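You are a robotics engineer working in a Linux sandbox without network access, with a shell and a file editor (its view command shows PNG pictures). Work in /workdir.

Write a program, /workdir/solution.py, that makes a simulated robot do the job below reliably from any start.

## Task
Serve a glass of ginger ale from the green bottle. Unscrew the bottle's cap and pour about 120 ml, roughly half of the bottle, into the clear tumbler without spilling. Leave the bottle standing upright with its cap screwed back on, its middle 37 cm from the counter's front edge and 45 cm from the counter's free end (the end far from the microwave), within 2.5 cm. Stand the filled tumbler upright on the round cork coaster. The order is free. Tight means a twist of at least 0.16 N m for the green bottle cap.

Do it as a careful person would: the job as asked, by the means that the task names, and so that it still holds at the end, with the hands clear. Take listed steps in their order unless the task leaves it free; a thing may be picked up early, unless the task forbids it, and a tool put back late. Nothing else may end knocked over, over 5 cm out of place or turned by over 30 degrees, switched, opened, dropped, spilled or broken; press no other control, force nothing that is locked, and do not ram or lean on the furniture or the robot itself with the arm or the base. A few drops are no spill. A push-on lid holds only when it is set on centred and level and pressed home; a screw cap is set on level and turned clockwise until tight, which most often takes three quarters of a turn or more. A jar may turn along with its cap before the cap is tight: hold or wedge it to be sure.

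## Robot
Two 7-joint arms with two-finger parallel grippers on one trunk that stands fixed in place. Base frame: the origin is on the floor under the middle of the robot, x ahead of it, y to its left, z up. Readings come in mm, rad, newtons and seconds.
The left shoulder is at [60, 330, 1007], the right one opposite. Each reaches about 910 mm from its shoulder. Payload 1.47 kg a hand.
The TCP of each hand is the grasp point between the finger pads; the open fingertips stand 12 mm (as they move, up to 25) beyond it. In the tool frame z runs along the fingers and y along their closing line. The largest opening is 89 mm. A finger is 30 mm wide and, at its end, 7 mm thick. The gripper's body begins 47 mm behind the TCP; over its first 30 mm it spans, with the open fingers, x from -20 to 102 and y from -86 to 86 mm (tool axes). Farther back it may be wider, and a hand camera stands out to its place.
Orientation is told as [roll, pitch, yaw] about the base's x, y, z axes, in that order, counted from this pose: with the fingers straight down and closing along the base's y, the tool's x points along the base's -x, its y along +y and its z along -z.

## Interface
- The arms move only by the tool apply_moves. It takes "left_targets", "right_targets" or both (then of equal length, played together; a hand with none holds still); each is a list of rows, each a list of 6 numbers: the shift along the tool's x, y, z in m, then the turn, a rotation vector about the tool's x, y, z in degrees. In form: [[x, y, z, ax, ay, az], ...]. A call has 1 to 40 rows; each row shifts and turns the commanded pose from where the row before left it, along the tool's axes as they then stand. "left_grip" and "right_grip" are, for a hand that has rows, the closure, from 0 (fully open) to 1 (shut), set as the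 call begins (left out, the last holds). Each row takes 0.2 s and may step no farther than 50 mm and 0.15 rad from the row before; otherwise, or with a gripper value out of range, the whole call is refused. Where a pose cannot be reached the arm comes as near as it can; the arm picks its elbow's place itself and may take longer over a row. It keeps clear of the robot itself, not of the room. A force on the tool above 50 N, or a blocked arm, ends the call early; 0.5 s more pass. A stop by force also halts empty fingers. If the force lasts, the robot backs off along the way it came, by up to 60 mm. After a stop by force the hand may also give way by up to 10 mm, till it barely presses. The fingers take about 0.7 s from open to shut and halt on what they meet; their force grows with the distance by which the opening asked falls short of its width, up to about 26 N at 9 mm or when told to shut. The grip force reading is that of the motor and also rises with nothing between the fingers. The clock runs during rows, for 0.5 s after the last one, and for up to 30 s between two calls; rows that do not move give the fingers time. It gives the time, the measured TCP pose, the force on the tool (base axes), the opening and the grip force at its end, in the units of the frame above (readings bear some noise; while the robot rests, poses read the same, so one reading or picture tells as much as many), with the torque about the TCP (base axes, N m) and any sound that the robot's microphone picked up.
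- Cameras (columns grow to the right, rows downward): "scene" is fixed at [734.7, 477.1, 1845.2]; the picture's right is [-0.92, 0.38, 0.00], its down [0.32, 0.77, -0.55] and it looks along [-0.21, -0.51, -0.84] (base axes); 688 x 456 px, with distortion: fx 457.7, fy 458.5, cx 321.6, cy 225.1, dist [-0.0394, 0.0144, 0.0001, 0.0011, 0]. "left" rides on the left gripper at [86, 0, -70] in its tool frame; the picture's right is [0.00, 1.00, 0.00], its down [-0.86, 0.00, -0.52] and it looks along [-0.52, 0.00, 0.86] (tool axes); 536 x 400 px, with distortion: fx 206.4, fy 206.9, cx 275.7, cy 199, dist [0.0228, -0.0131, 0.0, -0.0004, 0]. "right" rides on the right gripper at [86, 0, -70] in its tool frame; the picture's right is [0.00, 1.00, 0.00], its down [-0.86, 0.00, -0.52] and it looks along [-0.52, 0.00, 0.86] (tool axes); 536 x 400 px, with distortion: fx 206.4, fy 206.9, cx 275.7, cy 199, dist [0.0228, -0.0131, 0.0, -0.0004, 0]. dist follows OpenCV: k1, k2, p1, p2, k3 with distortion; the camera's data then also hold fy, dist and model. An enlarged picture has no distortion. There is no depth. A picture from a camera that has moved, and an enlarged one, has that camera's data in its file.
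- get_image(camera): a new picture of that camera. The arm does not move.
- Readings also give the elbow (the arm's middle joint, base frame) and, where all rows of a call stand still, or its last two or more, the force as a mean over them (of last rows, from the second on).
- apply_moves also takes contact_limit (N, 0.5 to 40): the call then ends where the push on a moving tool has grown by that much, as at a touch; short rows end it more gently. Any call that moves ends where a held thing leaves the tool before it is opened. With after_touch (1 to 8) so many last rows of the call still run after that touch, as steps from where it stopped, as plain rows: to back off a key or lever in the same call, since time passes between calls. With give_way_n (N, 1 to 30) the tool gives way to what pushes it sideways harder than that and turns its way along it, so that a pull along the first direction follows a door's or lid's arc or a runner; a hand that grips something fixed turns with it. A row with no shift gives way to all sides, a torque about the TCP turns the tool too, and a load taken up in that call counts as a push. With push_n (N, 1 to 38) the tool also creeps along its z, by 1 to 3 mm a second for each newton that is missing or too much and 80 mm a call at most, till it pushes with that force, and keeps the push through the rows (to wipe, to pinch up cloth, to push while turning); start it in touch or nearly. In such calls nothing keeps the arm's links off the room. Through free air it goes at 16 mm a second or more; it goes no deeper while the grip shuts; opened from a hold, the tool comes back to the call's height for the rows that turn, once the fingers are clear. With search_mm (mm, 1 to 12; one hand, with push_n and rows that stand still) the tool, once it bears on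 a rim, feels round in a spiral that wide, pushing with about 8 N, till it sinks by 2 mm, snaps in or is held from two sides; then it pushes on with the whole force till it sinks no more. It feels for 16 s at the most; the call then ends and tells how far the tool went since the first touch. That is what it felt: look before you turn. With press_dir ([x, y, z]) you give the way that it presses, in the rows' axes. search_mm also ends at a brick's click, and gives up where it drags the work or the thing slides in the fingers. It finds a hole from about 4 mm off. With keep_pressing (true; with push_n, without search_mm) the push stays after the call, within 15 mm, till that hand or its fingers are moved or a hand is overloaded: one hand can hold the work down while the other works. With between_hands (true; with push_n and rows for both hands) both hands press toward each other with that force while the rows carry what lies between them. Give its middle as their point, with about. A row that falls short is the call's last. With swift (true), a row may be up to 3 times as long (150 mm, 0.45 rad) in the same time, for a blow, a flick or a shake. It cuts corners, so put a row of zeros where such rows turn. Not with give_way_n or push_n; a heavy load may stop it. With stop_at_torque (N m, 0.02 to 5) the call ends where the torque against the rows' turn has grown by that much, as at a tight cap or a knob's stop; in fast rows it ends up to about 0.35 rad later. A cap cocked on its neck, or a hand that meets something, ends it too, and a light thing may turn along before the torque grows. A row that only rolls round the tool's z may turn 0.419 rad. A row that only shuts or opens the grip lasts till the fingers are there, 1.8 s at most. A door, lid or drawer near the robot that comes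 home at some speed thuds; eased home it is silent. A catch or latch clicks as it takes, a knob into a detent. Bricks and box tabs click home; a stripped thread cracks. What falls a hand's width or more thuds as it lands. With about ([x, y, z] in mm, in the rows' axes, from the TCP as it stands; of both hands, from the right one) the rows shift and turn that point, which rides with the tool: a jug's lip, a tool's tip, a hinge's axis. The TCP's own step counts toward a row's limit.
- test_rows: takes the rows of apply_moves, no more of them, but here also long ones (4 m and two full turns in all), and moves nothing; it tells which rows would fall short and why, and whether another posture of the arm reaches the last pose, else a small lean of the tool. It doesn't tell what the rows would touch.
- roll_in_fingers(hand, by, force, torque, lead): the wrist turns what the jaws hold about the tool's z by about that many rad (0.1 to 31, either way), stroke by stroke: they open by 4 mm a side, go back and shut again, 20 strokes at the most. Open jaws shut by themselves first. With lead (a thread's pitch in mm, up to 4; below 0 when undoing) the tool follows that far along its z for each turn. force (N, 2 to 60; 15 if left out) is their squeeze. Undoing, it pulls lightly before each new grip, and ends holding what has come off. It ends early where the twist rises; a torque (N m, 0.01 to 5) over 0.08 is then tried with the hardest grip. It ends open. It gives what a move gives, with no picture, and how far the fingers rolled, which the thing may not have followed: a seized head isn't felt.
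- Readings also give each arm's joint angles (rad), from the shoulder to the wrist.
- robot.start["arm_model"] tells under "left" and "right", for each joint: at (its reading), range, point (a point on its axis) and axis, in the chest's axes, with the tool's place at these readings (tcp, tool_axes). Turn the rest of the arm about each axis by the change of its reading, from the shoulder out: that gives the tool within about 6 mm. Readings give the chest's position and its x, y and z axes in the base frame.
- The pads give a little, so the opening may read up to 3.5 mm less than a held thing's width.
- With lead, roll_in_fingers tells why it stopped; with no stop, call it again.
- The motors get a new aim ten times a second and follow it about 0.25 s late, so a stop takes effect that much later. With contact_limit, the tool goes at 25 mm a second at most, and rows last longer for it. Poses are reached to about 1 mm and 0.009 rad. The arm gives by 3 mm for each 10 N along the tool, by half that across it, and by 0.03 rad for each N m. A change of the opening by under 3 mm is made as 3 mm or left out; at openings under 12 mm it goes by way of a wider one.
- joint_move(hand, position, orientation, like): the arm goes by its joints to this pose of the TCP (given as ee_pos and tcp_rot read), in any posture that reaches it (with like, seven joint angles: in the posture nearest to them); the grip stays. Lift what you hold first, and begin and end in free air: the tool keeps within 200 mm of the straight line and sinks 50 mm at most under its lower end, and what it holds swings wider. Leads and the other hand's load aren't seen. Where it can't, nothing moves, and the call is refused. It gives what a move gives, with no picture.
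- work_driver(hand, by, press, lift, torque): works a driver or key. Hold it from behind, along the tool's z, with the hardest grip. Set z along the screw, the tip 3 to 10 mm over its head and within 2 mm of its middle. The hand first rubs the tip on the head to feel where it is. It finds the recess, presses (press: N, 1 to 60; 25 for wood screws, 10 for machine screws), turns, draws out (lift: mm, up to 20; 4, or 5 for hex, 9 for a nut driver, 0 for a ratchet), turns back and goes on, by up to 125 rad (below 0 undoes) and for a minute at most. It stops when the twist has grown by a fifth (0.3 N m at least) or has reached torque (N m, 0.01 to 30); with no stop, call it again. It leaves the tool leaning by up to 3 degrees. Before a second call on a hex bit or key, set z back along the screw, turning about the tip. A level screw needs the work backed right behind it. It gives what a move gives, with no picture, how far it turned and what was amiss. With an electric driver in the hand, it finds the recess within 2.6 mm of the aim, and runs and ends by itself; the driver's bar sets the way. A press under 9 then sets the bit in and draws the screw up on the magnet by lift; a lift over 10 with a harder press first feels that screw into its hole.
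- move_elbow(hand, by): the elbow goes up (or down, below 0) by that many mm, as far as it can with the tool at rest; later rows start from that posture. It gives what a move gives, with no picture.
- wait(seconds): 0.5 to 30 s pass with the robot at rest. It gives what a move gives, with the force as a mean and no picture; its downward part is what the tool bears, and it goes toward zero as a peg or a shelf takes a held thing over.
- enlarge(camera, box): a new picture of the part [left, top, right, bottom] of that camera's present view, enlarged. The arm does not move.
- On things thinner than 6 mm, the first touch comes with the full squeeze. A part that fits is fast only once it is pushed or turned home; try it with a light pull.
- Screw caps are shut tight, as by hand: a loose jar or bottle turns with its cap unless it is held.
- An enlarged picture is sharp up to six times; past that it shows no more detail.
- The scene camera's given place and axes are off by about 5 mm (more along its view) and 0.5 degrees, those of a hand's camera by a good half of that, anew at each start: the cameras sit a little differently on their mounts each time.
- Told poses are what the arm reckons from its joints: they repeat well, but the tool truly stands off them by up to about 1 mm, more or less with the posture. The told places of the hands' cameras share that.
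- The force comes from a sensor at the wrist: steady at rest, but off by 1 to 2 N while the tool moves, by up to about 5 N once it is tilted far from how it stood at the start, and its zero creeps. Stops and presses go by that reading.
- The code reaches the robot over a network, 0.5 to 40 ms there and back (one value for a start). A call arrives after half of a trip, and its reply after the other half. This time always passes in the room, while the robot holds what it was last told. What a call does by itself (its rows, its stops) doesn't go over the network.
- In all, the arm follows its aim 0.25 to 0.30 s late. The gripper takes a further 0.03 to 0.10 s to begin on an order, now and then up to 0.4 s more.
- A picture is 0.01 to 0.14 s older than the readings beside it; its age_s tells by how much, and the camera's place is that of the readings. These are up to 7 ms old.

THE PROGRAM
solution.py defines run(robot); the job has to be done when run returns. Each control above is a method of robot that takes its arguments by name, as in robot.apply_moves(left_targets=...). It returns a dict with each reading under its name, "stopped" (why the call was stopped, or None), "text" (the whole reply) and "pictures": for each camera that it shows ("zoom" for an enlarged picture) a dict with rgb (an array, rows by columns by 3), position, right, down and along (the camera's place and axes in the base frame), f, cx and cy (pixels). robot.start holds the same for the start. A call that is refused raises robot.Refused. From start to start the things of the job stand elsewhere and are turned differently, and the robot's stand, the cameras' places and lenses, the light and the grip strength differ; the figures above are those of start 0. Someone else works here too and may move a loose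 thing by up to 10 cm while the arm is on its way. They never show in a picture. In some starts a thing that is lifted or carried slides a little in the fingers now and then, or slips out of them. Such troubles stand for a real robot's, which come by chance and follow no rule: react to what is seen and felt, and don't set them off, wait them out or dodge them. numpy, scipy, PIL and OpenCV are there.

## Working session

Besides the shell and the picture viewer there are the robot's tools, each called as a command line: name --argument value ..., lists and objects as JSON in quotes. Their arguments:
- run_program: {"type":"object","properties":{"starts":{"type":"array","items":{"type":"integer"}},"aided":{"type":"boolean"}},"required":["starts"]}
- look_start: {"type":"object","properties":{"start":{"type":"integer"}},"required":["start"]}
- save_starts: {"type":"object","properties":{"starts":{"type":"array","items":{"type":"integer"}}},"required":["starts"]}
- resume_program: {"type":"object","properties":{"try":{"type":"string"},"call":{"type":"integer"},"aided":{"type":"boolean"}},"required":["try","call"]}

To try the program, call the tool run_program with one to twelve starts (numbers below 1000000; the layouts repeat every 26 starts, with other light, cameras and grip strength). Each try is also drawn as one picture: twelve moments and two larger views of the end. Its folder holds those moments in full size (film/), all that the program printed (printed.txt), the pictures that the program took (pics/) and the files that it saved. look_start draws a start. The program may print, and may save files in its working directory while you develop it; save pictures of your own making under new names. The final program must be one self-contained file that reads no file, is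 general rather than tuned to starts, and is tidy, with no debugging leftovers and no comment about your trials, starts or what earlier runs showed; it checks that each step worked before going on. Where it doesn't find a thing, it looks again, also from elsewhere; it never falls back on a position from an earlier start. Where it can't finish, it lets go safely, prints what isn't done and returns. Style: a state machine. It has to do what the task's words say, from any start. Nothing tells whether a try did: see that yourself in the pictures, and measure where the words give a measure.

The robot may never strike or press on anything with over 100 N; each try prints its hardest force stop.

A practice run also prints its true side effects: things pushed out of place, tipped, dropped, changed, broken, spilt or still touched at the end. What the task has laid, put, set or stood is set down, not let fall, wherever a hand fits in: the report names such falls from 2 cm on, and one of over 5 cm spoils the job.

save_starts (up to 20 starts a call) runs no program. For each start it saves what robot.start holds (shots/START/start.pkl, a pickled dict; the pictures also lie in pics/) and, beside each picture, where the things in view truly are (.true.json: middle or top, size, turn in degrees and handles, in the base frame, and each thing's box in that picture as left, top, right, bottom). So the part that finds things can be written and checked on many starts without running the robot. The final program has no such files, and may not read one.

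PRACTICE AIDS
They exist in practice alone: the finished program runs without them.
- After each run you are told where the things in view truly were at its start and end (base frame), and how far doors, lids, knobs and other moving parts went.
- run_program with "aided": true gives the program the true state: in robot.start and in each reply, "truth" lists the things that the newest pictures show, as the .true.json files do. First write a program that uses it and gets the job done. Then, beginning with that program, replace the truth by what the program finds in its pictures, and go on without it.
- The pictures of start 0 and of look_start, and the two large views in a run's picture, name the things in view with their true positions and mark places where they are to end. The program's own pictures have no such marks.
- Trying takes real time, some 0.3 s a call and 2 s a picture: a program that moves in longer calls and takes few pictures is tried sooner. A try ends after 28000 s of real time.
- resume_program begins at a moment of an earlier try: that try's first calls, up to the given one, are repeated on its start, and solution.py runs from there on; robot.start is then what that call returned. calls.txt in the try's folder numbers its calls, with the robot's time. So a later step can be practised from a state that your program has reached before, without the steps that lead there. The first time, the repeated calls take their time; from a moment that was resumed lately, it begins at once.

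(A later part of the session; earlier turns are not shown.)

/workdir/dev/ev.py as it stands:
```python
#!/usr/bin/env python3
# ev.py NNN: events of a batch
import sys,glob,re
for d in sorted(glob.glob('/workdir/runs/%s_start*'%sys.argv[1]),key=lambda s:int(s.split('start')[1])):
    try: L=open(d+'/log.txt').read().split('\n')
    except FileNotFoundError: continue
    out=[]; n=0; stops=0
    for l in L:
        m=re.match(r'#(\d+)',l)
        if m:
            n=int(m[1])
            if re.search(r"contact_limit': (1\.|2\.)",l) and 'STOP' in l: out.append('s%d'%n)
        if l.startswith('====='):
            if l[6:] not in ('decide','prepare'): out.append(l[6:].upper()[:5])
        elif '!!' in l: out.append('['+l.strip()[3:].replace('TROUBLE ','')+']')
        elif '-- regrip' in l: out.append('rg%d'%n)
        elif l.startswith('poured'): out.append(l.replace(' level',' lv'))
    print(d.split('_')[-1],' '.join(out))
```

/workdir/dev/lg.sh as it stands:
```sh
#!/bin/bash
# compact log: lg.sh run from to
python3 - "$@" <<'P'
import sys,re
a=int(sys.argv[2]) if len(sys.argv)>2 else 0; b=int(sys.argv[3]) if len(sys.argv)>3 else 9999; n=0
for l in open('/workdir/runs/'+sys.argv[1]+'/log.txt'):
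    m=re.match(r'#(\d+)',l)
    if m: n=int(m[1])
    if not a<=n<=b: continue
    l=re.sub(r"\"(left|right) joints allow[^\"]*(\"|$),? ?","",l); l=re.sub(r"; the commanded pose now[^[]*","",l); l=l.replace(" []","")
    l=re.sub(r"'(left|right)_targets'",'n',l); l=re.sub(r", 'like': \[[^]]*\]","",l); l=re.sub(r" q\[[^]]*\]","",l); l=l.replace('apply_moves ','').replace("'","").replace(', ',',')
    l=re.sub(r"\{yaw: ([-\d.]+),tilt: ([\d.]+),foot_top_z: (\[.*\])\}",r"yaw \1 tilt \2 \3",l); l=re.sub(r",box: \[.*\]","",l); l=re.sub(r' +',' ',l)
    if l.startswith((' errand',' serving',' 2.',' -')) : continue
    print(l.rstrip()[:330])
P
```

```bash
cd /workdir/dev; cat src/b_vision.py
```

```text
# ---------------------------------------------------------------------------- vision

class View:
    """A picture with its camera.  `mount` corrects the told place: 3 shifts, 3 turns."""

    def __init__(self, camera, picture, mount, solids=()):
        self.camera, self.mount = camera, mount
        self.rgb = np.asarray(picture["rgb"], np.uint8)
        self.focal = np.array([picture["f"], picture.get("fy") or picture["f"]])
        self.middle = np.array([picture["cx"], picture["cy"]])
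        self.dist = np.array(picture["dist"] if picture.get("dist") is not None else [0.0] * 5)
        self.told_place = np.array(picture["position"], float)
        axes = np.column_stack([picture["right"], picture["down"], picture["along"]])
        self.told_axes = Rotation.from_matrix(axes).as_matrix()
        self.mask(solids)

    def mask(self, solids):
        """Notes for each pixel how far the view is free of these convex clouds of points."""
        self.free = np.full(self.rgb.shape[:2], 1e5, np.float32)
        solids = [solid[self.rays(solid)[:, 2] > 8] for solid in solids]
        solids = [(self.rays(solid)[:, 2].min(), solid) for solid in solids if len(solid) > 2]
        for depth, solid in sorted(solids, key=lambda pair: -pair[0]):
            hull = cv2.convexHull(np.clip(self.project(solid), -9999, 9999).astype(np.int32))
            cv2.fillConvexPoly(self.free, hull, float(depth))

    def without(self, solid):
        """The same view, with one more solid taken to be in the way."""
        other = copy.copy(self)
        other.mask([solid])
        other.free = np.minimum(other.free, self.free)
        return other

    def pose(self, mount=None):
        mount = self.mount if mount is None else mount
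        return self.told_place + self.told_axes @ mount[:3], self.told_axes @ turn(mount[3:])

    @property
    def place(self):
        return self.pose()[0]

    def rays(self, points):
        """The points in the camera's own axes."""
        place, axes = self.pose()
        return (points - place) @ axes

    def project(self, points):
        local = self.rays(points)
        z = np.maximum(local[..., 2], 1e-3)
        x, y = local[..., 0] / z, local[..., 1] / z
        k1, k2, p1, p2, k3 = self.dist
        r2 = np.minimum(x * x + y * y, 3.0)
        gain = 1 + r2 * (k1 + r2 * (k2 + r2 * k3))
        bent = np.stack([x * gain + 2 * p1 * x * y + p2 * (r2 + 2 * x * x),
                         y * gain + 2 * p2 * x * y + p1 * (r2 + 2 * y * y)], -1)
        return np.where(local[..., 2:] > 1, bent * self.focal + self.middle, -1e4)

    def sample(self, image, points):
        """The image's values where the points show, and whether they are in clear view."""
        pixels = np.clip(self.project(points), -1e4, 1e4).astype(np.float32)
        grid = pixels.reshape(-1, pixels.shape[-2], 2)
        values = cv2.remap(image, grid, None, cv2.INTER_LINEAR, borderMode=cv2.BORDER_REPLICATE)
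        shape = pixels.shape[:-1]
        free = cv2.remap(self.free, grid, None, cv2.INTER_NEAREST).reshape(shape)
        return values.reshape(shape + image.shape[2:]), free > np.abs(self.rays(points)[..., 2])

    def shows(self, points):
        """The share of the points that are in clear view."""
        return self.sample(self.free, np.atleast_2d(points))[1].mean()

    def pixel_mm(self, point):
        return max(self.rays(point)[2], 1.0) / self.focal[0]

    def grey(self):
        return np.log(self.rgb.astype(np.float32).mean(2) + 12)

    def green(self):
        """1 on green things, 0 on the rest."""
        r, g, b = np.moveaxis(self.rgb.astype(np.float32), 2, 0)
        return np.clip(((g - np.maximum(r, b)) / (g + 20) - 0.05) / 0.2, 0, 1)

    def glow(self):
        """How bright a green it is: the cap and its ring stand out from the clear plastic."""
        r, g, b = np.moveaxis(self.rgb.astype(np.float32), 2, 0)
        return np.maximum(g - np.maximum(r, b), 0) / 60

    def cork(self):
        """1 on cork, 0 on the counter."""
        r, g, b = np.moveaxis(blur(self.rgb.astype(np.float32), 0.8), 2, 0)
        return np.clip((np.minimum(2 * (g - b), 2 * r - g - b) / (r + 40) - 0.15) / 0.2, 0, 1)


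def plan_grid(low, high, step, z):
    """Points of a level grid: x grows with the row, y with the column."""
    x, y = np.meshgrid(np.arange(low[0], high[0], step), np.arange(low[1], high[1], step),
                       indexing="ij")
    return np.stack([x, y, np.full_like(x, z)], -1).astype(np.float32)


def blur(image, sigma):
    return cv2.GaussianBlur(np.asarray(image, np.float32), (0, 0), sigma)


def peak_offset(a, b, c):
    """Where the parabola through three values at -1, 0 and 1 has its top."""
    return 0.5 * (a - c) / min(a - 2 * b + c, -1e-9)


def top_of(score):
    return np.unravel_index(np.argmax(score), score.shape)


def peaks_of(score, count):
    peaks = np.argwhere(score == ndimage.maximum_filter(score, 15))
    return peaks[np.argsort(-score[tuple(peaks.T)])[:count]]


SURVEY_LOW, SURVEY_HIGH = np.array([200.0, -1000.0]), np.array([1100.0, 800.0])
MAP_STEP = 3.0


def texture_maps(views, z, step):
    """The views laid flat on the level z, with only their fine texture left."""
    grid = plan_grid(SURVEY_LOW, SURVEY_HIGH, step, z)
    maps = []
    for view in views:
        flat, seen = view.sample(blur(view.grey, 0.6), grid)
        maps.append((blur(flat, 1.6 / step) - blur(flat, 7.0 / step), seen))
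    return grid, maps


def calibrate(views, mounts):
    """Fits the cameras' mounts and the counter's height so that its texture agrees in all views."""
    step, half, reach, level = 2.0, 14, 10, COUNTER_HEIGHT
    names = sorted(mounts)
    prior = np.concatenate([[3.5, 3.5, 8.0] + [0.006] * 3 if name == "scene" else
                            [2.0, 2.0, 4.0] + [0.0035] * 3 for name in names] + [[0.5]])
    grid, maps = texture_maps(views, level, step)
    edge = half + reach
    whole = [ndimage.minimum_filter(seen, 2 * half + 9, mode="constant") for _, seen in maps]
    ends = [[] for _ in views]
    count = 0
    for a, b in itertools.combinations(range(len(views)), 2):
        for i, j in np.argwhere((whole[a] & whole[b])[edge:-edge:26, edge:-edge:26]) * 26 + edge:
            fit = cv2.matchTemplate(maps[b][0][i - edge:i + edge + 1, j - edge:j + edge + 1],
                                    maps[a][0][i - half:i + half + 1, j - half:j + half + 1],
                                    cv2.TM_CCOEFF_NORMED)
            u, v = top_of(fit)
            if fit[u, v] > 0.7 and 0 < min(u, v) and max(u, v) < 2 * reach:
                shift = np.array([u - reach + peak_offset(*fit[u - 1:u + 2, v]),
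                                  v - reach + peak_offset(*fit[u, v - 1:v + 2]), 0.0])
                ends[a].append((count, 1, *grid[i, j]))
                ends[b].append((count, -1, *(grid[i, j] + step * shift)))
                count += 1
    if count < 60:
        raise Trouble("the counter's top does not show well enough in the pictures")
    sights = [(view, e[:, 0].astype(int), e[:, 1:2], view.rays(e[:, 2:]))
              for view, e in zip(views, map(np.array, ends)) if len(e)]

    def misfit(scaled):
        x = scaled * prior
        gaps = np.zeros((count, 2))
        for view, index, sign, rays in sights:
            k = 6 * names.index(view.camera)
            place, axes = view.pose(x[k:k + 6])
            along = rays @ axes.T
            gaps[index] += sign * (place + along * (level + x[-1] - place[2]) / along[:, 2:])[:, :2]
        gaps /= (1 + (gaps ** 2).sum(1, keepdims=True) / 1.5 ** 2) ** 0.25
        return np.concatenate([gaps.ravel() / 2.5, scaled])

    found = least_squares(misfit, np.zeros(len(prior)), max_nfev=12).x * prior
    for k, name in enumerate(names):
        mounts[name][:] = found[6 * k:6 * k + 6]
    return level + found[-1]


def bare_top(views, z):
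    """For each view, how well another one bears out its texture on the level z (-1: unseen)."""
    grid, maps = texture_maps(views, z, MAP_STEP)
    flats = [np.tanh(flat / 0.06) for flat, _ in maps]
    window = 8.0 / MAP_STEP
    power = [np.sqrt(blur(flat * flat, window)) + 0.02 for flat in flats]
    seen = [ndimage.minimum_filter(shown, 7) for _, shown in maps]
    agreement = np.full((len(views),) + grid.shape[:2], -1.0, np.float32)
    for a, b in itertools.combinations(range(len(views)), 2):
        if norm(views[a].place - views[b].place) > 120:
            match = blur(flats[a] * flats[b], window) / (power[a] * power[b])
            match = np.where(seen[a] & seen[b], np.maximum(match, 0), -1)
            agreement[[a, b]] = np.maximum(agreement[[a, b]], match)
    return grid, agreement


def find_clutter(views, grid, agreement, corner):
    """The spots of the counter where something stands in front of its top in all views."""
    on_top = ((grid[..., :2] > corner[:2] + 8).all(-1)
              & (grid[..., 0] < corner[0] + COUNTER_DEPTH - 10))
    hidden, count = 0.3, 0.3
    for view, agrees in zip(views, agreement):
        eye = view.place
        for h in (5.0, 30.0, 55.0, 80.0):
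            behind = eye + (grid + h * UP - eye) * (eye[2] - corner[2]) / (eye[2] - corner[2] - h)
            cells = np.moveaxis((behind[..., :2] - SURVEY_LOW) / MAP_STEP, -1, 0)
            value = ndimage.map_coordinates(np.where(on_top, agrees, -1), cells, order=0, cval=-1)
            hidden, count = hidden + ((value >= 0) & (value < 0.68)), count + (value >= 0)
    return ndimage.binary_opening((hidden > 0.72 * count) & on_top, np.ones((5, 5)))


def find_corner(views, grid, agreement):
    """The corner between the counter's front edge and its free end."""
    near = grid[:, 0, 0] < 850
    best = agreement.max(0)
    votes = np.where(best >= 0, np.clip(best - 0.5, -0.2, 0.2), 0)[near]
    beyond = votes[::-1, ::-1].cumsum(0).cumsum(1)[::-1, ::-1]
    corner = grid[top_of(beyond)].astype(float)
    offsets = np.arange(-30.0, 31.0)
    for axis, length in ((0, 1000.0), (1, 550.0)):
        across, along = np.eye(3)[axis], np.eye(3)[1 - axis]
        band = (corner + offsets[:, None, None] * across
                + np.arange(30.0, length, 2.0)[:, None] * along)
        profile = np.zeros(len(offsets) - 4)
        for view in views:
            colours, seen = view.sample(np.log(view.rgb.astype(np.float32) + 12), band)
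            seen = seen.all(0)
            if view.place[axis] > corner[axis] + 40 and seen.sum() > 40:
                steps = (colours[4:] - colours[:-4])[:, seen]
                runs = np.array_split(steps, seen.sum() // 30, 1)
                profile += sum(norm(run.mean(1)) for run in runs)
        if not profile.any() or profile.max() < 2 * np.median(profile):
            raise Trouble("an edge of the counter does not show")
        corner[axis] += offsets[2 + np.argmax(profile)]
    return corner


def best_offset(score, reach, finest, axes=np.eye(3)[:2]):
    """The shift along these axes that scores best, sought from coarse to fine, and its score."""
    found, count = np.zeros(3), 21 if len(axes) < 3 else 11
    while True:
        ticks = np.linspace(-reach, reach, count)
        shifts = found + np.array(list(itertools.product(ticks, repeat=len(axes)))) @ axes
        step = ticks[1] - ticks[0]
        scores = score(shifts, step)
        found = shifts[np.argmax(scores)]
        if step <= finest:
            return found, scores.max()
        reach, count = 1.5 * step, 9


def edge_score(views, channel, outline, foot, slack=0.5):
    """Scores shifts of a thing by the step of a channel across its outline in the views.

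    outline(eye) gives points and outward normals for an eye that stands so from the foot,
    true to within slack.
    """
    parts = [(view, *outline(view.place - foot)) for view in views]

    def score(shifts, step):
        total, count = 0.0, 0.0
        for view, points, normals in parts:
            pixel = view.pixel_mm(foot + points.mean(0))
            width = max(step, 1.2 * pixel, slack)
            image = blur(getattr(view, channel), max(0.5, 0.6 * width / pixel))
            places = foot + shifts[:, None] + points
            inner, seen = view.sample(image, places - width * normals)
            outer, also = view.sample(image, places + width * normals)
            weight = (seen & also)[len(shifts) // 2] / (1 + pixel)
            total, count = total + (inner - outer) @ weight, count + weight.sum()
        return total / max(count, 5.0)
    return score


def disc_outline(radius, height):
    return lambda eye: (circle(radius) + height * UP, circle(1.0))


def ring_outline(eye):
    """The near side of the ring round the open neck; its far side shows only through the neck."""
    angles = np.linspace(-100, 100, 41)
    out = heading(bearing(eye) + angles)
    return RING_R * out + np.where(np.abs(angles) > 85, RING_TOP, RING_LOW)[:, None] * UP, out


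def silhouette(eye, parts):
    """The outline of a thing that is made up of convex clouds of points."""
    along = unit(parts[0].mean(0) - eye)
    right = unit(np.cross(along, UP + 1e-3 * heading(30.0)))
    plane = np.array([right, np.cross(along, right)])

    def flat(points):
        return (1000 * (points - eye) @ plane.T / ((points - eye) @ along)[:, None]).astype(np.float32)

    hulls = [cloud[cv2.convexHull(flat(cloud), returnPoints=False)[:, 0]] for cloud in parts]
    points, normals = [], []
    for corners in hulls:
        loop = np.vstack([corners, corners[:1]])
        way = np.concatenate([[0], np.cumsum(norm(np.diff(loop, axis=0)))])
        rim = np.column_stack([np.interp(np.arange(0, way[-1], 2.0), way, v) for v in loop.T])
        out = unit(np.cross(np.roll(rim, -1, 0) - np.roll(rim, 1, 0), rim - eye))
        others = [flat(other) for other in hulls if other is not corners]
        keep = [all(cv2.pointPolygonTest(other, spot.tolist(), False) < 0 for other in others)
                for spot in flat(rim + 2 * out)]
        points.append(rim[keep])
        normals.append(out[keep])
    return np.vstack(points), np.vstack(normals)


def lathed(profile):
    return np.vstack([circle(r) + h * UP for h, r in profile])


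def bottle_outline(eye, capped=True, lowest=-1.0):
    """The bottle's silhouette from a height up."""
    points, normals = silhouette(eye, [lathed(BOTTLE_BODY),
                                       lathed(BOTTLE_CAP if capped else BOTTLE_NECK)])
    return points[points[:, 2] > lowest], normals[points[:, 2] > lowest]


def cap_middle(axis):
    """Where the middle of the loose cap is from its foot, when its top faces along axis."""
    return (CAP_R + (CAP_H / 2 - CAP_R) * np.abs(axis[..., 2:])) * UP


def on_cap(axis, points):
    """Points given round the cap's middle with z towards its top, as they lie from its foot."""
    across = heading(bearing(axis) + 90)
    return cap_middle(axis) + points @ np.array([np.cross(across, axis), across, axis])


def cap_outline(eye, axis):
    return silhouette(eye, [on_cap(axis, lathed([(h, CAP_R + 0.4) for h in (-CAP_H / 2, CAP_H / 2)]))])


def rim_score(views, foot):
    """Scores shifts of the tumbler by the thin dark line of its rim, with the same on both sides."""
    rim = foot + TUMBLER_H * UP + circle(RIM_R, 72)

    def score(shifts, step):
        total, count = 0.0, 0.0
        for view in views:
            pixel = view.pixel_mm(rim.mean(0))
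            across = unit(np.cross(np.cross(UP, circle(1.0, 72)), rim - view.place))
            across *= max(2.3, 1.6 * pixel, 1.3 * step)
            image = blur(view.grey, max(0.4, 0.5 * step / pixel, 0.5 / pixel))
            (inner, _), (line, seen), (outer, _) = (
                view.sample(image, rim + shifts[:, None] + k * across) for k in (-1, 0, 1))
            dip = 0.25 * np.minimum(inner, outer) + 0.375 * (inner + outer) - line
            cork = [view.sample(view.cork, rim + shifts[:, None] + k * across)[0] for k in (-2, 2)]
            alike = (np.abs(cork[0] - cork[1]) < 0.4) * np.exp(-((inner - outer) / 0.4) ** 2)
            weight = seen * alike / (0.5 + pixel)
            total, count = total + (np.tanh(dip / 0.15) * weight).sum(1), count + weight.sum(1)
        return total / (count + 12.0)
    return score


def vote(views, grid, channel):
    """The mean of a channel over the views that show each spot, and how many do."""
    samples = [view.sample(getattr(view, channel), grid) for view in views]
    count = sum(seen.astype(np.float32) for _, seen in samples)
    return sum(values * seen for values, seen in samples) / (count + 0.2)


def spot_bottle(views, low, high, z):
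    """The likeliest feet for the bottle within these bounds, some way apart."""
    grid, feet = plan_grid(low, high, 3.0, z), []
    score = sum(blur(vote(views, grid + h * UP, "green"), 3.0) ** 2 * (1 if 0 < h < CAP_TOP else -0.5)
                for h in (-50, 8, 20, 85, 100, 125, 145, 180))
    while len(feet) < 4 and score.max() > 0:
        feet.append(grid[top_of(score)].astype(float))
        score[norm(grid - feet[-1]) < 50] = 0
    return feet or [at((low + high) / 2, z)]


def spot_coaster(views, low, high, z):
    grid = plan_grid(low - 90, high + 90, 3.0, z + COASTER_H)
    away = norm(plan_grid((-69, -69), (70, 70), 3.0, 0.0))
    inside, around = away < COASTER_R - 3, (away > COASTER_R + 4) & (away < COASTER_R + 19)
    kernel = inside / inside.sum() - around / around.sum()
    score = cv2.filter2D(vote(views, grid, "cork"), -1, kernel)[30:-30, 30:-30]
    return [grid[30:-30, 30:-30][top_of(score)] - COASTER_H * UP]


def spot_cap(views, low, high, z):
    """The likeliest feet for the loose cap: small patches of green."""
    grid = plan_grid(low - 30, high + 30, 2.0, z + 11)
    green = vote(views, grid, "green")
    score = (blur(green, 5.0) - blur(green, 15.0))[15:-15, 15:-15]
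    return [grid[i + 15, j + 15] - 11 * UP for i, j in peaks_of(score, 3)]


def spot_tumbler(views, low, high, z):
    """The likeliest feet for the tumbler: where thin dark lines run round a circle."""
    step, rim = 1.5, 32
    grid = plan_grid(low - rim * step, high + rim * step, step, z + TUMBLER_H)
    lines, count = np.zeros((4,) + grid.shape[:2], np.float32), 0.0
    for view in views:
        flat, seen = view.sample(view.grey, grid)
        weight = ndimage.minimum_filter(seen, 5) / (0.5 + view.rays(grid)[..., 2].clip(100)
                                                    / view.focal[0]).astype(np.float32)
        for k, (di, dj) in enumerate(((2, 0), (2, 2), (0, 2), (-2, 2))):
            one, other = np.roll(flat, (di, dj), (0, 1)), np.roll(flat, (-di, -dj), (0, 1))
            lines[k] += weight * np.tanh(((one + other) / 2 - flat) / 0.1)
        count = count + weight
    offsets = plan_grid((-rim * step,) * 2, (rim * step + 1,) * 2, step, 0.0)
    ring = np.exp(-0.5 * ((norm(offsets) - RIM_R) / 1.2) ** 2)
    octant = np.round(np.arctan2(offsets[..., 1], offsets[..., 0]) / (np.pi / 4)) % 4
    score = sum(cv2.filter2D(lines[k] / np.sqrt(count + 0.3), -1, ring * (octant == k))
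                for k in range(4))[rim:-rim, rim:-rim]
    return [grid[i + rim, j + rim] - TUMBLER_H * UP for i, j in peaks_of(score, 3)]


def fit_cap(views, foot, step):
    """The cap's foot, score and axis, trying it flat and on its side at bearings a step apart."""
    fits = []
    for axis in [UP, *heading(np.arange(0.0, 180.0, step))]:
        score = edge_score(views, "green", functools.partial(cap_outline, axis=axis), foot, 1.0)
        fits.append((*best_offset(score, 18, 0.3), axis))
    shift, score, axis = max(fits, key=lambda fit: fit[1])
    return foot + shift, score, axis


def find_thing(name, views, low, high, z, capped=True):
    """Likely feet of a thing between two corners on the level z, the best first.

    Each comes with a score, which is 1 or more where the thing plainly shows.
    """
    if name == "cap":
        fits = [(foot, fit[0] - foot, fit[1], 0.5) for foot in spot_cap(views, low, high, z)
                for fit in [fit_cap(views, foot, 30.0)]]
    elif name == "bottle":
        outline = functools.partial(bottle_outline, capped=capped)
        fits = [(foot, *best_offset(edge_score(views, "green", outline, foot, 1.5), 40, 0.3), 0.35)
                for foot in spot_bottle(views, low, high, z)]
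    elif name == "coaster":
        outline = disc_outline(COASTER_R, COASTER_H / 2)
        fits = [(foot, *best_offset(edge_score(views, "cork", outline, foot), 10, 0.3), 0.2)
                for foot in spot_coaster(views, low, high, z)]
    else:
        fits = [(foot, *best_offset(rim_score(views, foot), 5, 0.3), 0.3)
                for foot in spot_tumbler(views, low, high, z) + [at((low + high) / 2, z)]]
    return sorted(((foot + shift, score / enough) for foot, shift, score, enough in fits),
                  key=lambda fit: -fit[1])


def liquid_level(view, foot):
    """The height of the drink in the standing bottle, if it shows over the label; else None.

    The level is a smooth line where the wall gets lighter at once, not by degrees as in a
    reflection.  The label's top, where it gets darker, serves as the mark to measure from.
    """
    step, angles = 0.25, np.linspace(-50, 50, 61)
    heights = np.arange(LABEL_TOP - 14, LABEL_TOP + 42, step)[:, None, None]
    around = heading(bearing(view.place - foot) + angles)
    wall = foot + heights * UP + np.interp(heights, *BOTTLE_BODY.T) * around
    grey = ndimage.uniform_filter(view.sample(blur(view.grey, 0.8), wall)[0], (2, 5))
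    under, rise, over = grey[4:-8] - grey[:-12], grey[7:-5] - grey[4:-8], grey[12:] - grey[7:-5]
    sharp = rise - 2 * np.maximum(under, 0) - 2 * np.maximum(over, 0)
    rows, lighter, darker = np.arange(16, len(rise) - 16)[:, None], -np.inf, np.inf
    for slope, bow in itertools.product(np.arange(-8, 9), np.arange(-16, 25, 2)):
        curve = slope * np.sin(np.radians(angles)) + bow * (1 - np.cos(np.radians(angles)))
        line = rows + np.round(curve).astype(int)
        lighter = np.maximum(lighter, np.percentile(np.take_along_axis(sharp, line, 0), 25, 1))
        darker = np.minimum(darker, np.percentile(np.take_along_axis(rise, line, 0), 80, 1))
    label = np.argmin(darker[:64])
    level = label + 12 + np.argmax(lighter[label + 12:])
    plain = darker[label] < -0.2 and lighter[level] > 0.025
    return LABEL_TOP + step * (level - label) if plain else None


def neck_shift(view, foot):
    """How far the open bottle's neck shows off its place, for a near eye, and the fit's score."""
    view.green = cv2.morphologyEx(view.green, cv2.MORPH_CLOSE, np.ones((15, 15)))
    outline = functools.partial(bottle_outline, capped=False, lowest=95.0)
    scale, shift = np.diag([0.4, 1.0, 1.0]), np.zeros(3)
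    for reach, axes in ((36, scale[::2]), (6, scale)):
        score = edge_score([view], "green", outline, foot + shift, 1.0)
        more, best = best_offset(score, reach, 0.4, axes)
        shift = shift + more
    return shift, best


def hollowness(view, foot, axis):
    """How much darker this end of the cap is just inside its wall than on it."""
    wall, inside = (view.sample(blur(view.grey, 1.0), foot + on_cap(axis, circle(r) + CAP_H / 2 * UP))[0]
                    for r in (CAP_R - 1.3, CAP_R - 3.7))
    return np.percentile(wall - inside, 30)


def cap_attitude(view, foot, guess):
    """The loose cap's foot and the way its top faces, from a near picture.

    Where neither of its ends faces the eye, the guess tells which is the top.
    """
    foot, _, axis = fit_cap([view], foot, 5.0)
    facing = unit(view.place - foot) @ axis
    if abs(facing) < 0.3:
        return foot, axis if axis @ guess >= 0 else -axis
    axis = axis * np.sign(facing)
    return foot, -axis if hollowness(view, foot, axis) > 0.14 else axis
```

```bash
cd /workdir/dev; ./ev.py 019; ls ../runs | tail -20
```

```text
start18 SURVE TRANS TRANS [#52 transfer the tumbler has moved by 17 mm] RECOV TRANS HOLD UNCAP s104 POUR s121 poured 121.5 lv 105.25 V0 224.6 PUT_B s146 rg149 RECAP TRANS s199 s201 rg202 s214 rg217 INSPE
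start19 SURVE TRANS TRANS HOLD UNCAP s89 POUR poured 119.8 lv 105.5 V0 224.1 PUT_B rg130 RECAP TRANS INSPE
start20 SURVE TRANS TRANS HOLD UNCAP s85 POUR poured 121.0 lv 105.5 V0 224.3 PUT_B rg125 RECAP TRANS INSPE
start21 SURVE TRANS TRANS s54 rg55 HOLD UNCAP s95 POUR poured 120.4 lv 105.25 V0 225.4 PUT_B rg138 RECAP TRANS TRANS INSPE
start22 SURVE TRANS TRANS HOLD UNCAP s82 POUR poured 120.5 lv 104.25 V0 223.2 PUT_B rg122 RECAP TRANS s174 rg175 [#182 transfer the tumbler has not touched down] RECOV [#188 recover the tumbler has not touched down] RECOV [#194 recover the tumbler has not touched down] RECOV [#200 recover the tumbler has not touched down] RECOV [#206 recover the tumbler has not touched down] RECOV [#212 recover the tumbler has not touched down] RECOV [#218 recover the tumbler has not touched down] RECOV [#224 recover the tumbler has not touched down] RECOV [#230 recover the tumbler has not touched down] RECOV [#236 recover the tumbler has not touched down] RECOV [#242 recover the tumbler has not touched down] RECOV [#248 recover the tumbler has not touched down] RECOV [#254 recover the tumbler has not touched down] RECOV [#260 recover the tumbler has not touched down] RECOV [#266 recover the tumbler has not touched down] GIVE_ [#272 give_up the tumbler has not touched down]
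start23 SURVE TRANS [#18 transfer the tumbler has moved by 53 mm] RECOV TRANS TRANS s62 rg63 HOLD UNCAP s105 POUR poured 121.3 lv 105.5 V0 225.3 PUT_B rg145 RECAP TRANS TRANS INSPE
start24 SURVE TRANS HOLD UNCAP s60 POUR poured 120.6 lv 105.25 V0 222.1 PUT_B rg101 RECAP TRANS [#164 transfer the tumbler has not touched down] RECOV [#170 recover the tumbler has not touched down] RECOV [#176 recover the tumbler has not touched down] RECOV [#182 recover the tumbler has not touched down] RECOV [#188 recover the tumbler has not touched down] RECOV [#194 recover the tumbler has not touched down] RECOV [#200 recover the tumbler has not touched down] RECOV [#206 recover the tumbler has not touched down] RECOV [#212 recover the tumbler has not touched down] RECOV [#218 recover the tumbler has not touched down] RECOV [#224 recover the tumbler has not touched down] RECOV [#230 recover the tumbler has not touched down] RECOV [#236 recover the tumbler has not touched down] RECOV TRANS INSPE
start25 SURVE TRANS TRANS HOLD UNCAP s86 POUR poured 121.5 lv 105.0 V0 224.8 PUT_B rg126 RECAP TRANS INSPE
start41 SURVE TRANS TRANS HOLD UNCAP s91 POUR poured 120.5 lv 105.25 V0 222.9 PUT_B rg132 RECAP TRANS INSPE
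start43 SURVE TRANS TRANS HOLD UNCAP s86 POUR poured 122.0 lv 105.25 V0 225.1 PUT_B rg126 RECAP TRANS INSPE [#185 inspect joint_move was refused: it found no way there; nothing moved] RECOV INSPE
start44 SURVE TRANS TRANS HOLD UNCAP s86 POUR poured 120.6 lv 105.25 V0 224.8 PUT_B rg127 RECAP TRANS INSPE
start45 SURVE TRANS TRANS HOLD UNCAP s90 POUR s107 poured 119.8 lv 105.5 V0 222.4 PUT_B s133 rg136 RECAP TRANS s186 s190 INSPE
015_start8
015_start9
016_start0
017_start0
018_start1
018_start11
018_start16
018_start17
019_start18
019_start19
019_start20
019_start21
019_start22
019_start23
019_start24
019_start25
019_start41
019_start43
019_start44
019_start45
```

```bash
cd /workdir/dev; ./lg.sh 019_start22 160 190; echo; ./lg.sh 019_start24 148 172
```

```text
#160 t=405.7 (2s) enlarge {camera: left}
 find tumbler 1 [([610.0,119.6,924.0],2.6),([610.0,119.6,924.0],2.6),([619.5,132.0,924.0],0.26),([589.1,100.6,924.0],0.2)]
#161 t=407.2 (6s) {n: 3} | l p[602.0,170.4,1059.1] w88.9 F[0.2,-0.1,0.1] T[0.02,0.02,-0.02]
#162 t=407.2 (1s) enlarge {camera: left}
 find tumbler 1 [([610.3,119.1,924.0],2.73),([610.3,119.1,924.0],2.73),([624.8,93.6,924.0],0.19),([591.0,135.6,924.0],0.15)]
#163 t=411.3 (13s) {n: 9,contact_limit: 4.0} | l p[610.4,118.5,998.0] w88.9 F[0.0,-0.3,0.0] T[0.04,-0.01,0.0]
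#164 t=411.3 (3s) enlarge {camera: left}
 find tumbler 1 [([609.4,119.6,924.0],2.56),([609.4,119.6,924.0],2.56),([601.3,102.3,924.0],0.33),([629.6,108.3,924.0],0.16)]
#165 t=412.6 (5s) wait {seconds: 0.5} | l p[610.5,118.8,998.3] w88.9 F[0.04,-0.29,-0.11] T[0.03,-0.01,-0.01] | r p[349.7,-519.6,1214.8] w88.9 F[-0.14,0.1,0.1] T[0.0,-0.02,0.0]
#166 t=414.3 (6s) {n: 1,left_grip: 1.0} | l p[610.5,119.2,998.8] w77.6 F[0.75,-0.14,-0.01] T[0.02,-0.02,0.02]
#167 t=414.3 (3s) enlarge {camera: scene}
 find bottle 1 [([462.0,87.9,924.9],2.08)]
#168 t=414.3 (2s) enlarge {camera: scene}
 find coaster 1 [([436.4,190.4,924.9],1.2)]
#169 t=415.8 (4s) wait {seconds: 0.5} | l p[610.5,119.2,998.8] w77.6 F[0.05,-0.2,-0.28] T[-0.01,-0.01,0.0] | r p[349.8,-519.6,1214.8] w88.9 F[-0.15,0.13,0.11] T[-0.02,-0.01,0.01]
#170 t=417.6 (7s) {n: 4,contact_limit: 9.0} | l p[610.3,118.7,1030.6] w78.0 F[-0.4,-0.6,-4.2] T[0.04,-0.06,0.04]
 truth tumbler [611. 118. 979.] yaw -81.0 tilt 0 [933.0,1025.0]
#171 t=418.6 (4s) wait {seconds: 0.5} | l p[610.4,118.7,1030.8] w78.0 F[-0.33,-0.68,-4.05] T[0.05,-0.05,0.03] | r p[349.8,-519.6,1214.7] w88.9 F[-0.09,0.15,0.17] T[-0.03,-0.01,0.0]
#172 t=422.9 (15s) {n: 10,contact_limit: 1.8} | l p[523.9,154.4,1030.7] w78.0 F[-0.4,-0.6,-3.9] T[0.08,-0.06,0.04]
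 truth tumbler [524. 154. 979.] yaw -81.0 tilt 0 [933.0,1025.0]
#173 t=423.9 (4s) wait {seconds: 0.5} | l p[524.1,154.1,1030.9] w78.0 F[-0.29,-0.66,-3.9] T[0.07,-0.05,0.03] | r p[349.8,-519.6,1214.7] w88.9 F[-0.01,0.14,0.26] T[-0.02,0.01,0.01]
#174 t=427.3 (9s) {n: 10,contact_limit: 1.8} | l p[468.8,176.0,1031.5] w78.0 F[-1.0,-0.5,-1.1] T[0.11,-0.01,0.06] STOP stopped in row 8 (left hand): the force on the tool changed by as much as was asked["stopped in row 8 (left hand): the force on the tool changed by as much as was asked
 truth tumbler [468. 176. 977.] yaw -81.0 tilt 0 [931.0,1023.0]
#175 t=428.3 (4s) wait {seconds: 0.5} | l p[468.8,175.9,1031.5] w78.0 F[-0.67,-0.5,-0.84] T[0.07,-0.05,0.03] | r p[349.8,-519.6,1214.8] w88.9 F[-0.07,0.16,0.19] T[-0.02,0.01,0.01]
#176 t=430.3 (9s) {n: 7} | l p[435.2,187.5,1042.4] w78.0 F[0.2,-0.6,-3.8] T[0.08,0.01,-0.01]
 truth tumbler [435. 187. 988.] yaw -81.0 tilt 0 [942.0,1034.0]
#177 t=431.9 (5s) {n: 14,contact_limit: 3.5} | l p[436.4,187.7,1031.5] w78.0 F[-0.1,-0.2,-3.0] T[0.07,-0.06,0.02] STOP stopped in row 5 (left hand): the force on the tool changed by as much as was asked["stopped in row 5 (left hand): the force on the tool changed by as much as was asked
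 truth tumbler [436. 188. 977.] yaw -81.0 tilt 0 [931.0,1023.0]
#178 t=432.9 (3s) wait {seconds: 0.5} | l p[435.5,187.3,1031.6] w78.0 F[-0.17,-0.27,-3.36] T[0.05,-0.04,0.04] | r p[349.8,-519.6,1214.8] w88.9 F[-0.09,0.16,0.17] T[-0.01,-0.02,0.02]
 truth tumbler [435. 187. 977.] yaw -81.0 tilt 0 [931.0,1024.0]
#179 t=433.9 (4s) {n: 10,contact_limit: 3.5} | l p[436.0,187.3,1031.5] w78.0 F[-0.3,-0.2,-2.8] T[0.09,-0.1,0.06] STOP stopped in row 2 (left hand): the force on the tool changed by as much as was asked["stopped in row 2 (left hand): the force on the tool changed by as much as was asked
#180 t=434.9 (5s) wait {seconds: 0.5} | l p[436.0,187.2,1031.5] w78.0 F[-0.2,-0.17,-2.93] T[0.09,-0.09,0.05] | r p[349.8,-519.6,1214.8] w88.9 F[-0.01,0.1,0.24] T[0.01,-0.03,0.01]
#181 t=435.9 (2s) {n: 10,contact_limit: 3.5} | l p[436.0,187.4,1031.5] w78.0 F[0.1,-0.3,-2.7] T[0.06,-0.1,0.03] STOP stopped in row 2 (left hand): the force on the tool changed by as much as was asked["stopped in row 2 (left hand): the force on the tool changed by as much as was asked
#182 t=437.0 (4s) wait {seconds: 0.5} | l p[435.9,187.2,1031.5] w78.0 F[-0.13,-0.13,-2.99] T[0.07,-0.1,0.05] | r p[349.8,-519.6,1214.8] w88.9 F[-0.05,0.06,0.18] T[-0.02,0.01,0.01]
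 !! #182 transfer TROUBLE the tumbler has not touched down
transfer: the tumbler has not touched down
===== recover
#183 t=438.0 (4s) {n: 10,contact_limit: 3.5} | l p[435.9,187.5,1031.5] w78.0 F[-0.3,0.0,-2.5] T[0.08,-0.11,0.06] STOP stopped in row 2 (left hand): the force on the tool changed by as much as was asked["stopped in row 2 (left hand): the force on the tool changed by as much as was asked
#184 t=439.0 (3s) wait {seconds: 0.5} | l p[435.9,187.3,1031.5] w78.0 F[-0.28,-0.07,-2.85] T[0.07,-0.08,0.05] | r p[349.8,-519.6,1214.8] w88.9 F[-0.07,0.01,0.16] T[-0.02,-0.02,0.01]
#185 t=440.0 (3s) {n: 10,contact_limit: 3.5} | l p[435.9,187.6,1031.5] w78.0 F[0.1,-0.3,-2.6] T[0.06,-0.1,0.03] STOP stopped in row 2 (left hand): the force on the tool changed by as much as was asked["stopped in row 2 (left hand): the force on the tool changed by as much as was asked
#186 t=441.0 (3s) wait {seconds: 0.5} | l p[435.9,187.4,1031.5] w78.0 F[-0.08,-0.07,-2.77] T[0.06,-0.08,0.03] | r p[349.8,-519.6,1214.8] w88.9 F[-0.11,0.14,0.15] T[-0.02,-0.02,0.01]
#187 t=442.0 (3s) {n: 10,contact_limit: 3.5} | l p[436.1,187.5,1031.5] w78.0 F[0.2,0.2,-2.7] T[0.05,-0.09,0.01] STOP stopped in row 2 (left hand): the force on the tool changed by as much as was asked["stopped in row 2 (left hand): the force on the tool changed by as much as was asked
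#188 t=443.1 (4s) wait {seconds: 0.5} | l p[436.1,187.3,1031.5] w78.0 F[-0.01,0.2,-3.05] T[0.03,-0.04,0.0] | r p[349.8,-519.6,1214.8] w88.9 F[-0.17,0.11,0.3] T[-0.01,0.0,0.01]
 !! #188 recover TROUBLE the tumbler has not touched down
recover: the tumbler has not touched down
===== recover
#189 t=444.0 (4s) {n: 10,contact_limit: 3.5} | l p[436.0,187.6,1031.5] w78.0 F[0.1,-0.2,-2.6] T[0.07,-0.1,0.01] STOP stopped in row 2 (left hand): the force on the tool changed by as much as was asked["stopped in row 2 (left hand): the force on the tool changed by as much as was asked
#190 t=445.1 (3s) wait {seconds: 0.5} | l p[436.0,187.5,1031.5] w78.0 F[0.03,-0.15,-2.99] T[0.08,-0.07,0.02] | r p[349.8,-519.6,1214.8] w88.9 F[-0.17,0.11,0.33] T[-0.01,-0.03,0.0]

#148 t=382.9 (4s) wait {seconds: 0.5} | l p[350.4,519.8,1214.9] w88.3 F[0.41,-0.44,0.27] T[0.09,0.06,-0.01] | r p[727.2,-45.1,1000.0] w77.6 F[0.54,-0.56,0.79] T[-0.02,0.1,0.05]
#149 t=384.7 (7s) {n: 4,contact_limit: 9.0} | r p[728.1,-45.0,1032.0] w77.6 F[0.3,0.1,-3.4] T[-0.08,0.07,-0.02]
 truth tumbler [ 730. -44. 1003.] yaw -27.0 tilt 0 [957.0,1049.0]
#150 t=385.7 (4s) wait {seconds: 0.5} | l p[350.2,519.8,1215.0] w88.3 F[0.42,-0.49,0.27] T[0.09,0.07,-0.01] | r p[728.0,-45.0,1031.8] w77.6 F[0.1,0.03,-3.27] T[-0.1,0.07,-0.04]
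#151 t=397.9 (45s) {n: 29,contact_limit: 1.8} | r p[465.2,-164.3,1032.8] w77.6 F[0.3,-0.4,-3.2] T[-0.04,0.1,0.03]
 truth tumbler [ 469. -164. 1001.] yaw -28.0 tilt 2 [953.0,1048.0]
#152 t=398.9 (5s) wait {seconds: 0.5} | l p[350.1,519.8,1215.0] w88.3 F[0.38,-0.23,0.42] T[0.05,0.04,-0.01] | r p[465.3,-164.3,1032.5] w77.6 F[0.52,-0.13,-3.31] T[-0.08,0.11,-0.01]
#153 t=411.1 (45s) {n: 29,contact_limit: 1.8} | r p[395.3,114.3,1033.6] w77.6 F[0.2,-0.4,-3.2] T[-0.05,0.09,0.01]
 truth tumbler [402. 118. 993.] yaw -28.0 tilt 4 [944.0,1042.0]
#154 t=412.1 (4s) wait {seconds: 0.5} | l p[350.1,519.9,1215.0] w88.3 F[0.28,-0.4,0.36] T[0.08,0.03,-0.01] | r p[394.8,114.9,1033.8] w77.6 F[0.31,-0.3,-3.39] T[-0.02,0.07,0.03]
#155 t=412.1 (2s) enlarge {camera: right}
 find coaster 1 [([393.6,111.0,925.9],1.27)]
#156 t=413.3 (4s) wait {seconds: 0.5} | l p[350.1,519.9,1215.0] w88.3 F[0.3,-0.39,0.4] T[0.06,0.03,-0.02] | r p[394.8,114.9,1033.8] w77.6 F[0.39,-0.32,-3.64] T[-0.02,0.09,0.04]
#157 t=414.0 (3s) {n: 1,contact_limit: 1.8} | r p[394.3,111.4,1031.5] w77.6 F[0.4,-0.4,-3.3] T[-0.05,0.12,0.02]
 truth tumbler [400. 114. 991.] yaw -28.0 tilt 3 [942.0,1040.0]
#158 t=415.1 (3s) wait {seconds: 0.5} | l p[350.1,519.8,1215.0] w88.3 F[0.28,-0.37,0.41] T[0.06,0.03,-0.02] | r p[394.2,111.3,1031.4] w77.6 F[0.26,-0.03,-3.36] T[-0.07,0.08,-0.02]
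#159 t=416.7 (6s) {n: 10,contact_limit: 3.5} | r p[393.7,111.3,1019.6] w77.6 F[0.2,-0.3,-2.7] T[-0.06,0.11,0.01] STOP stopped in row 6 (right hand): the force on the tool changed by as much as was asked["stopped in row 6 (right hand): the force on the tool changed by as much as was asked
 truth tumbler [400. 114. 979.] yaw -28.0 tilt 3 [930.0,1028.0]
#160 t=417.8 (4s) wait {seconds: 0.5} | l p[350.1,519.9,1215.0] w88.3 F[0.24,-0.2,0.47] T[0.05,0.0,-0.02] | r p[393.9,111.4,1019.6] w77.6 F[0.17,-0.33,-2.67] T[-0.06,0.13,0.01]
#161 t=418.8 (4s) {n: 7,contact_limit: 3.5} | r p[394.0,111.5,1019.5] w77.6 F[0.2,-0.8,-2.0] T[-0.02,0.18,0.05] STOP stopped in row 2 (right hand): the force on the tool changed by as much as was asked["stopped in row 2 (right hand): the force on the tool changed by as much as was asked
#162 t=419.8 (4s) wait {seconds: 0.5} | l p[350.1,519.9,1215.0] w88.3 F[0.27,-0.26,0.42] T[0.06,0.01,-0.02] | r p[394.2,111.6,1019.5] w77.6 F[0.3,-0.53,-2.2] T[-0.03,0.16,0.04]
#163 t=420.8 (5s) {n: 7,contact_limit: 3.5} | r p[393.7,111.1,1019.4] w77.6 F[0.1,-0.3,-1.9] T[-0.08,0.19,0.01] STOP stopped in row 2 (right hand): the force on the tool changed by as much as was asked["stopped in row 2 (right hand): the force on the tool changed by as much as was asked
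#164 t=421.9 (4s) wait {seconds: 0.5} | l p[350.1,519.8,1215.0] w88.3 F[0.19,-0.34,0.34] T[0.08,0.0,-0.01] | r p[393.9,111.2,1019.4] w77.6 F[0.29,-0.41,-2.18] T[-0.07,0.18,0.02]
 !! #164 transfer TROUBLE the tumbler has not touched down
transfer: the tumbler has not touched down
===== recover
#165 t=422.9 (4s) {n: 7,contact_limit: 3.5} | r p[394.0,111.3,1019.3] w77.6 F[0.4,-0.3,-2.1] T[-0.06,0.16,0.02] STOP stopped in row 2 (right hand): the force on the tool changed by as much as was asked["stopped in row 2 (right hand): the force on the tool changed by as much as was asked
#166 t=423.9 (3s) wait {seconds: 0.5} | l p[350.1,519.8,1215.0] w88.3 F[0.2,-0.27,0.32] T[0.05,0.01,-0.02] | r p[394.2,111.4,1019.4] w77.6 F[0.34,-0.28,-2.33] T[-0.06,0.14,0.01]
#167 t=424.9 (4s) {n: 7,contact_limit: 3.5} | r p[393.8,111.5,1019.3] w77.6 F[0.2,-0.5,-2.1] T[-0.04,0.13,0.03] STOP stopped in row 3 (right hand): the force on the tool changed by as much as was asked["stopped in row 3 (right hand): the force on the tool changed by as much as was asked
#168 t=426.0 (3s) wait {seconds: 0.5} | l p[350.1,519.9,1215.0] w88.3 F[0.18,-0.24,0.29] T[0.04,0.03,-0.02] | r p[393.9,111.5,1019.3] w77.6 F[0.05,-0.42,-2.21] T[-0.05,0.14,0.02]
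#169 t=427.0 (4s) {n: 7,contact_limit: 3.5} | r p[394.0,111.6,1019.2] w77.6 F[0.1,-0.6,-2.1] T[-0.03,0.14,0.03] STOP stopped in row 2 (right hand): the force on the tool changed by as much as was asked["stopped in row 2 (right hand): the force on the tool changed by as much as was asked
#170 t=428.0 (4s) wait {seconds: 0.5} | l p[350.1,519.8,1215.0] w88.3 F[0.24,-0.14,0.25] T[0.03,0.03,-0.02] | r p[394.1,111.6,1019.2] w77.6 F[0.01,-0.52,-2.34] T[-0.03,0.12,0.02]
 !! #170 recover TROUBLE the tumbler has not touched down
recover: the tumbler has not touched down
===== recover
#171 t=429.1 (4s) {n: 7,contact_limit: 3.5} | r p[393.7,111.1,1019.2] w77.6 F[0.0,-0.8,-1.5] T[-0.06,0.22,0.05] STOP stopped in row 3 (right hand): the force on the tool changed by as much as was asked["stopped in row 3 (right hand): the force on the tool changed by as much as was asked
 truth tumbler [399. 114. 978.] yaw -28.0 tilt 3 [930.0,1027.0]
#172 t=430.1 (4s) wait {seconds: 0.5} | l p[350.1,519.8,1215.0] w88.3 F[0.28,-0.33,0.2] T[0.05,0.02,-0.02] | r p[393.9,111.2,1019.2] w77.6 F[0.21,-0.62,-2.1] T[-0.05,0.18,0.04]
```

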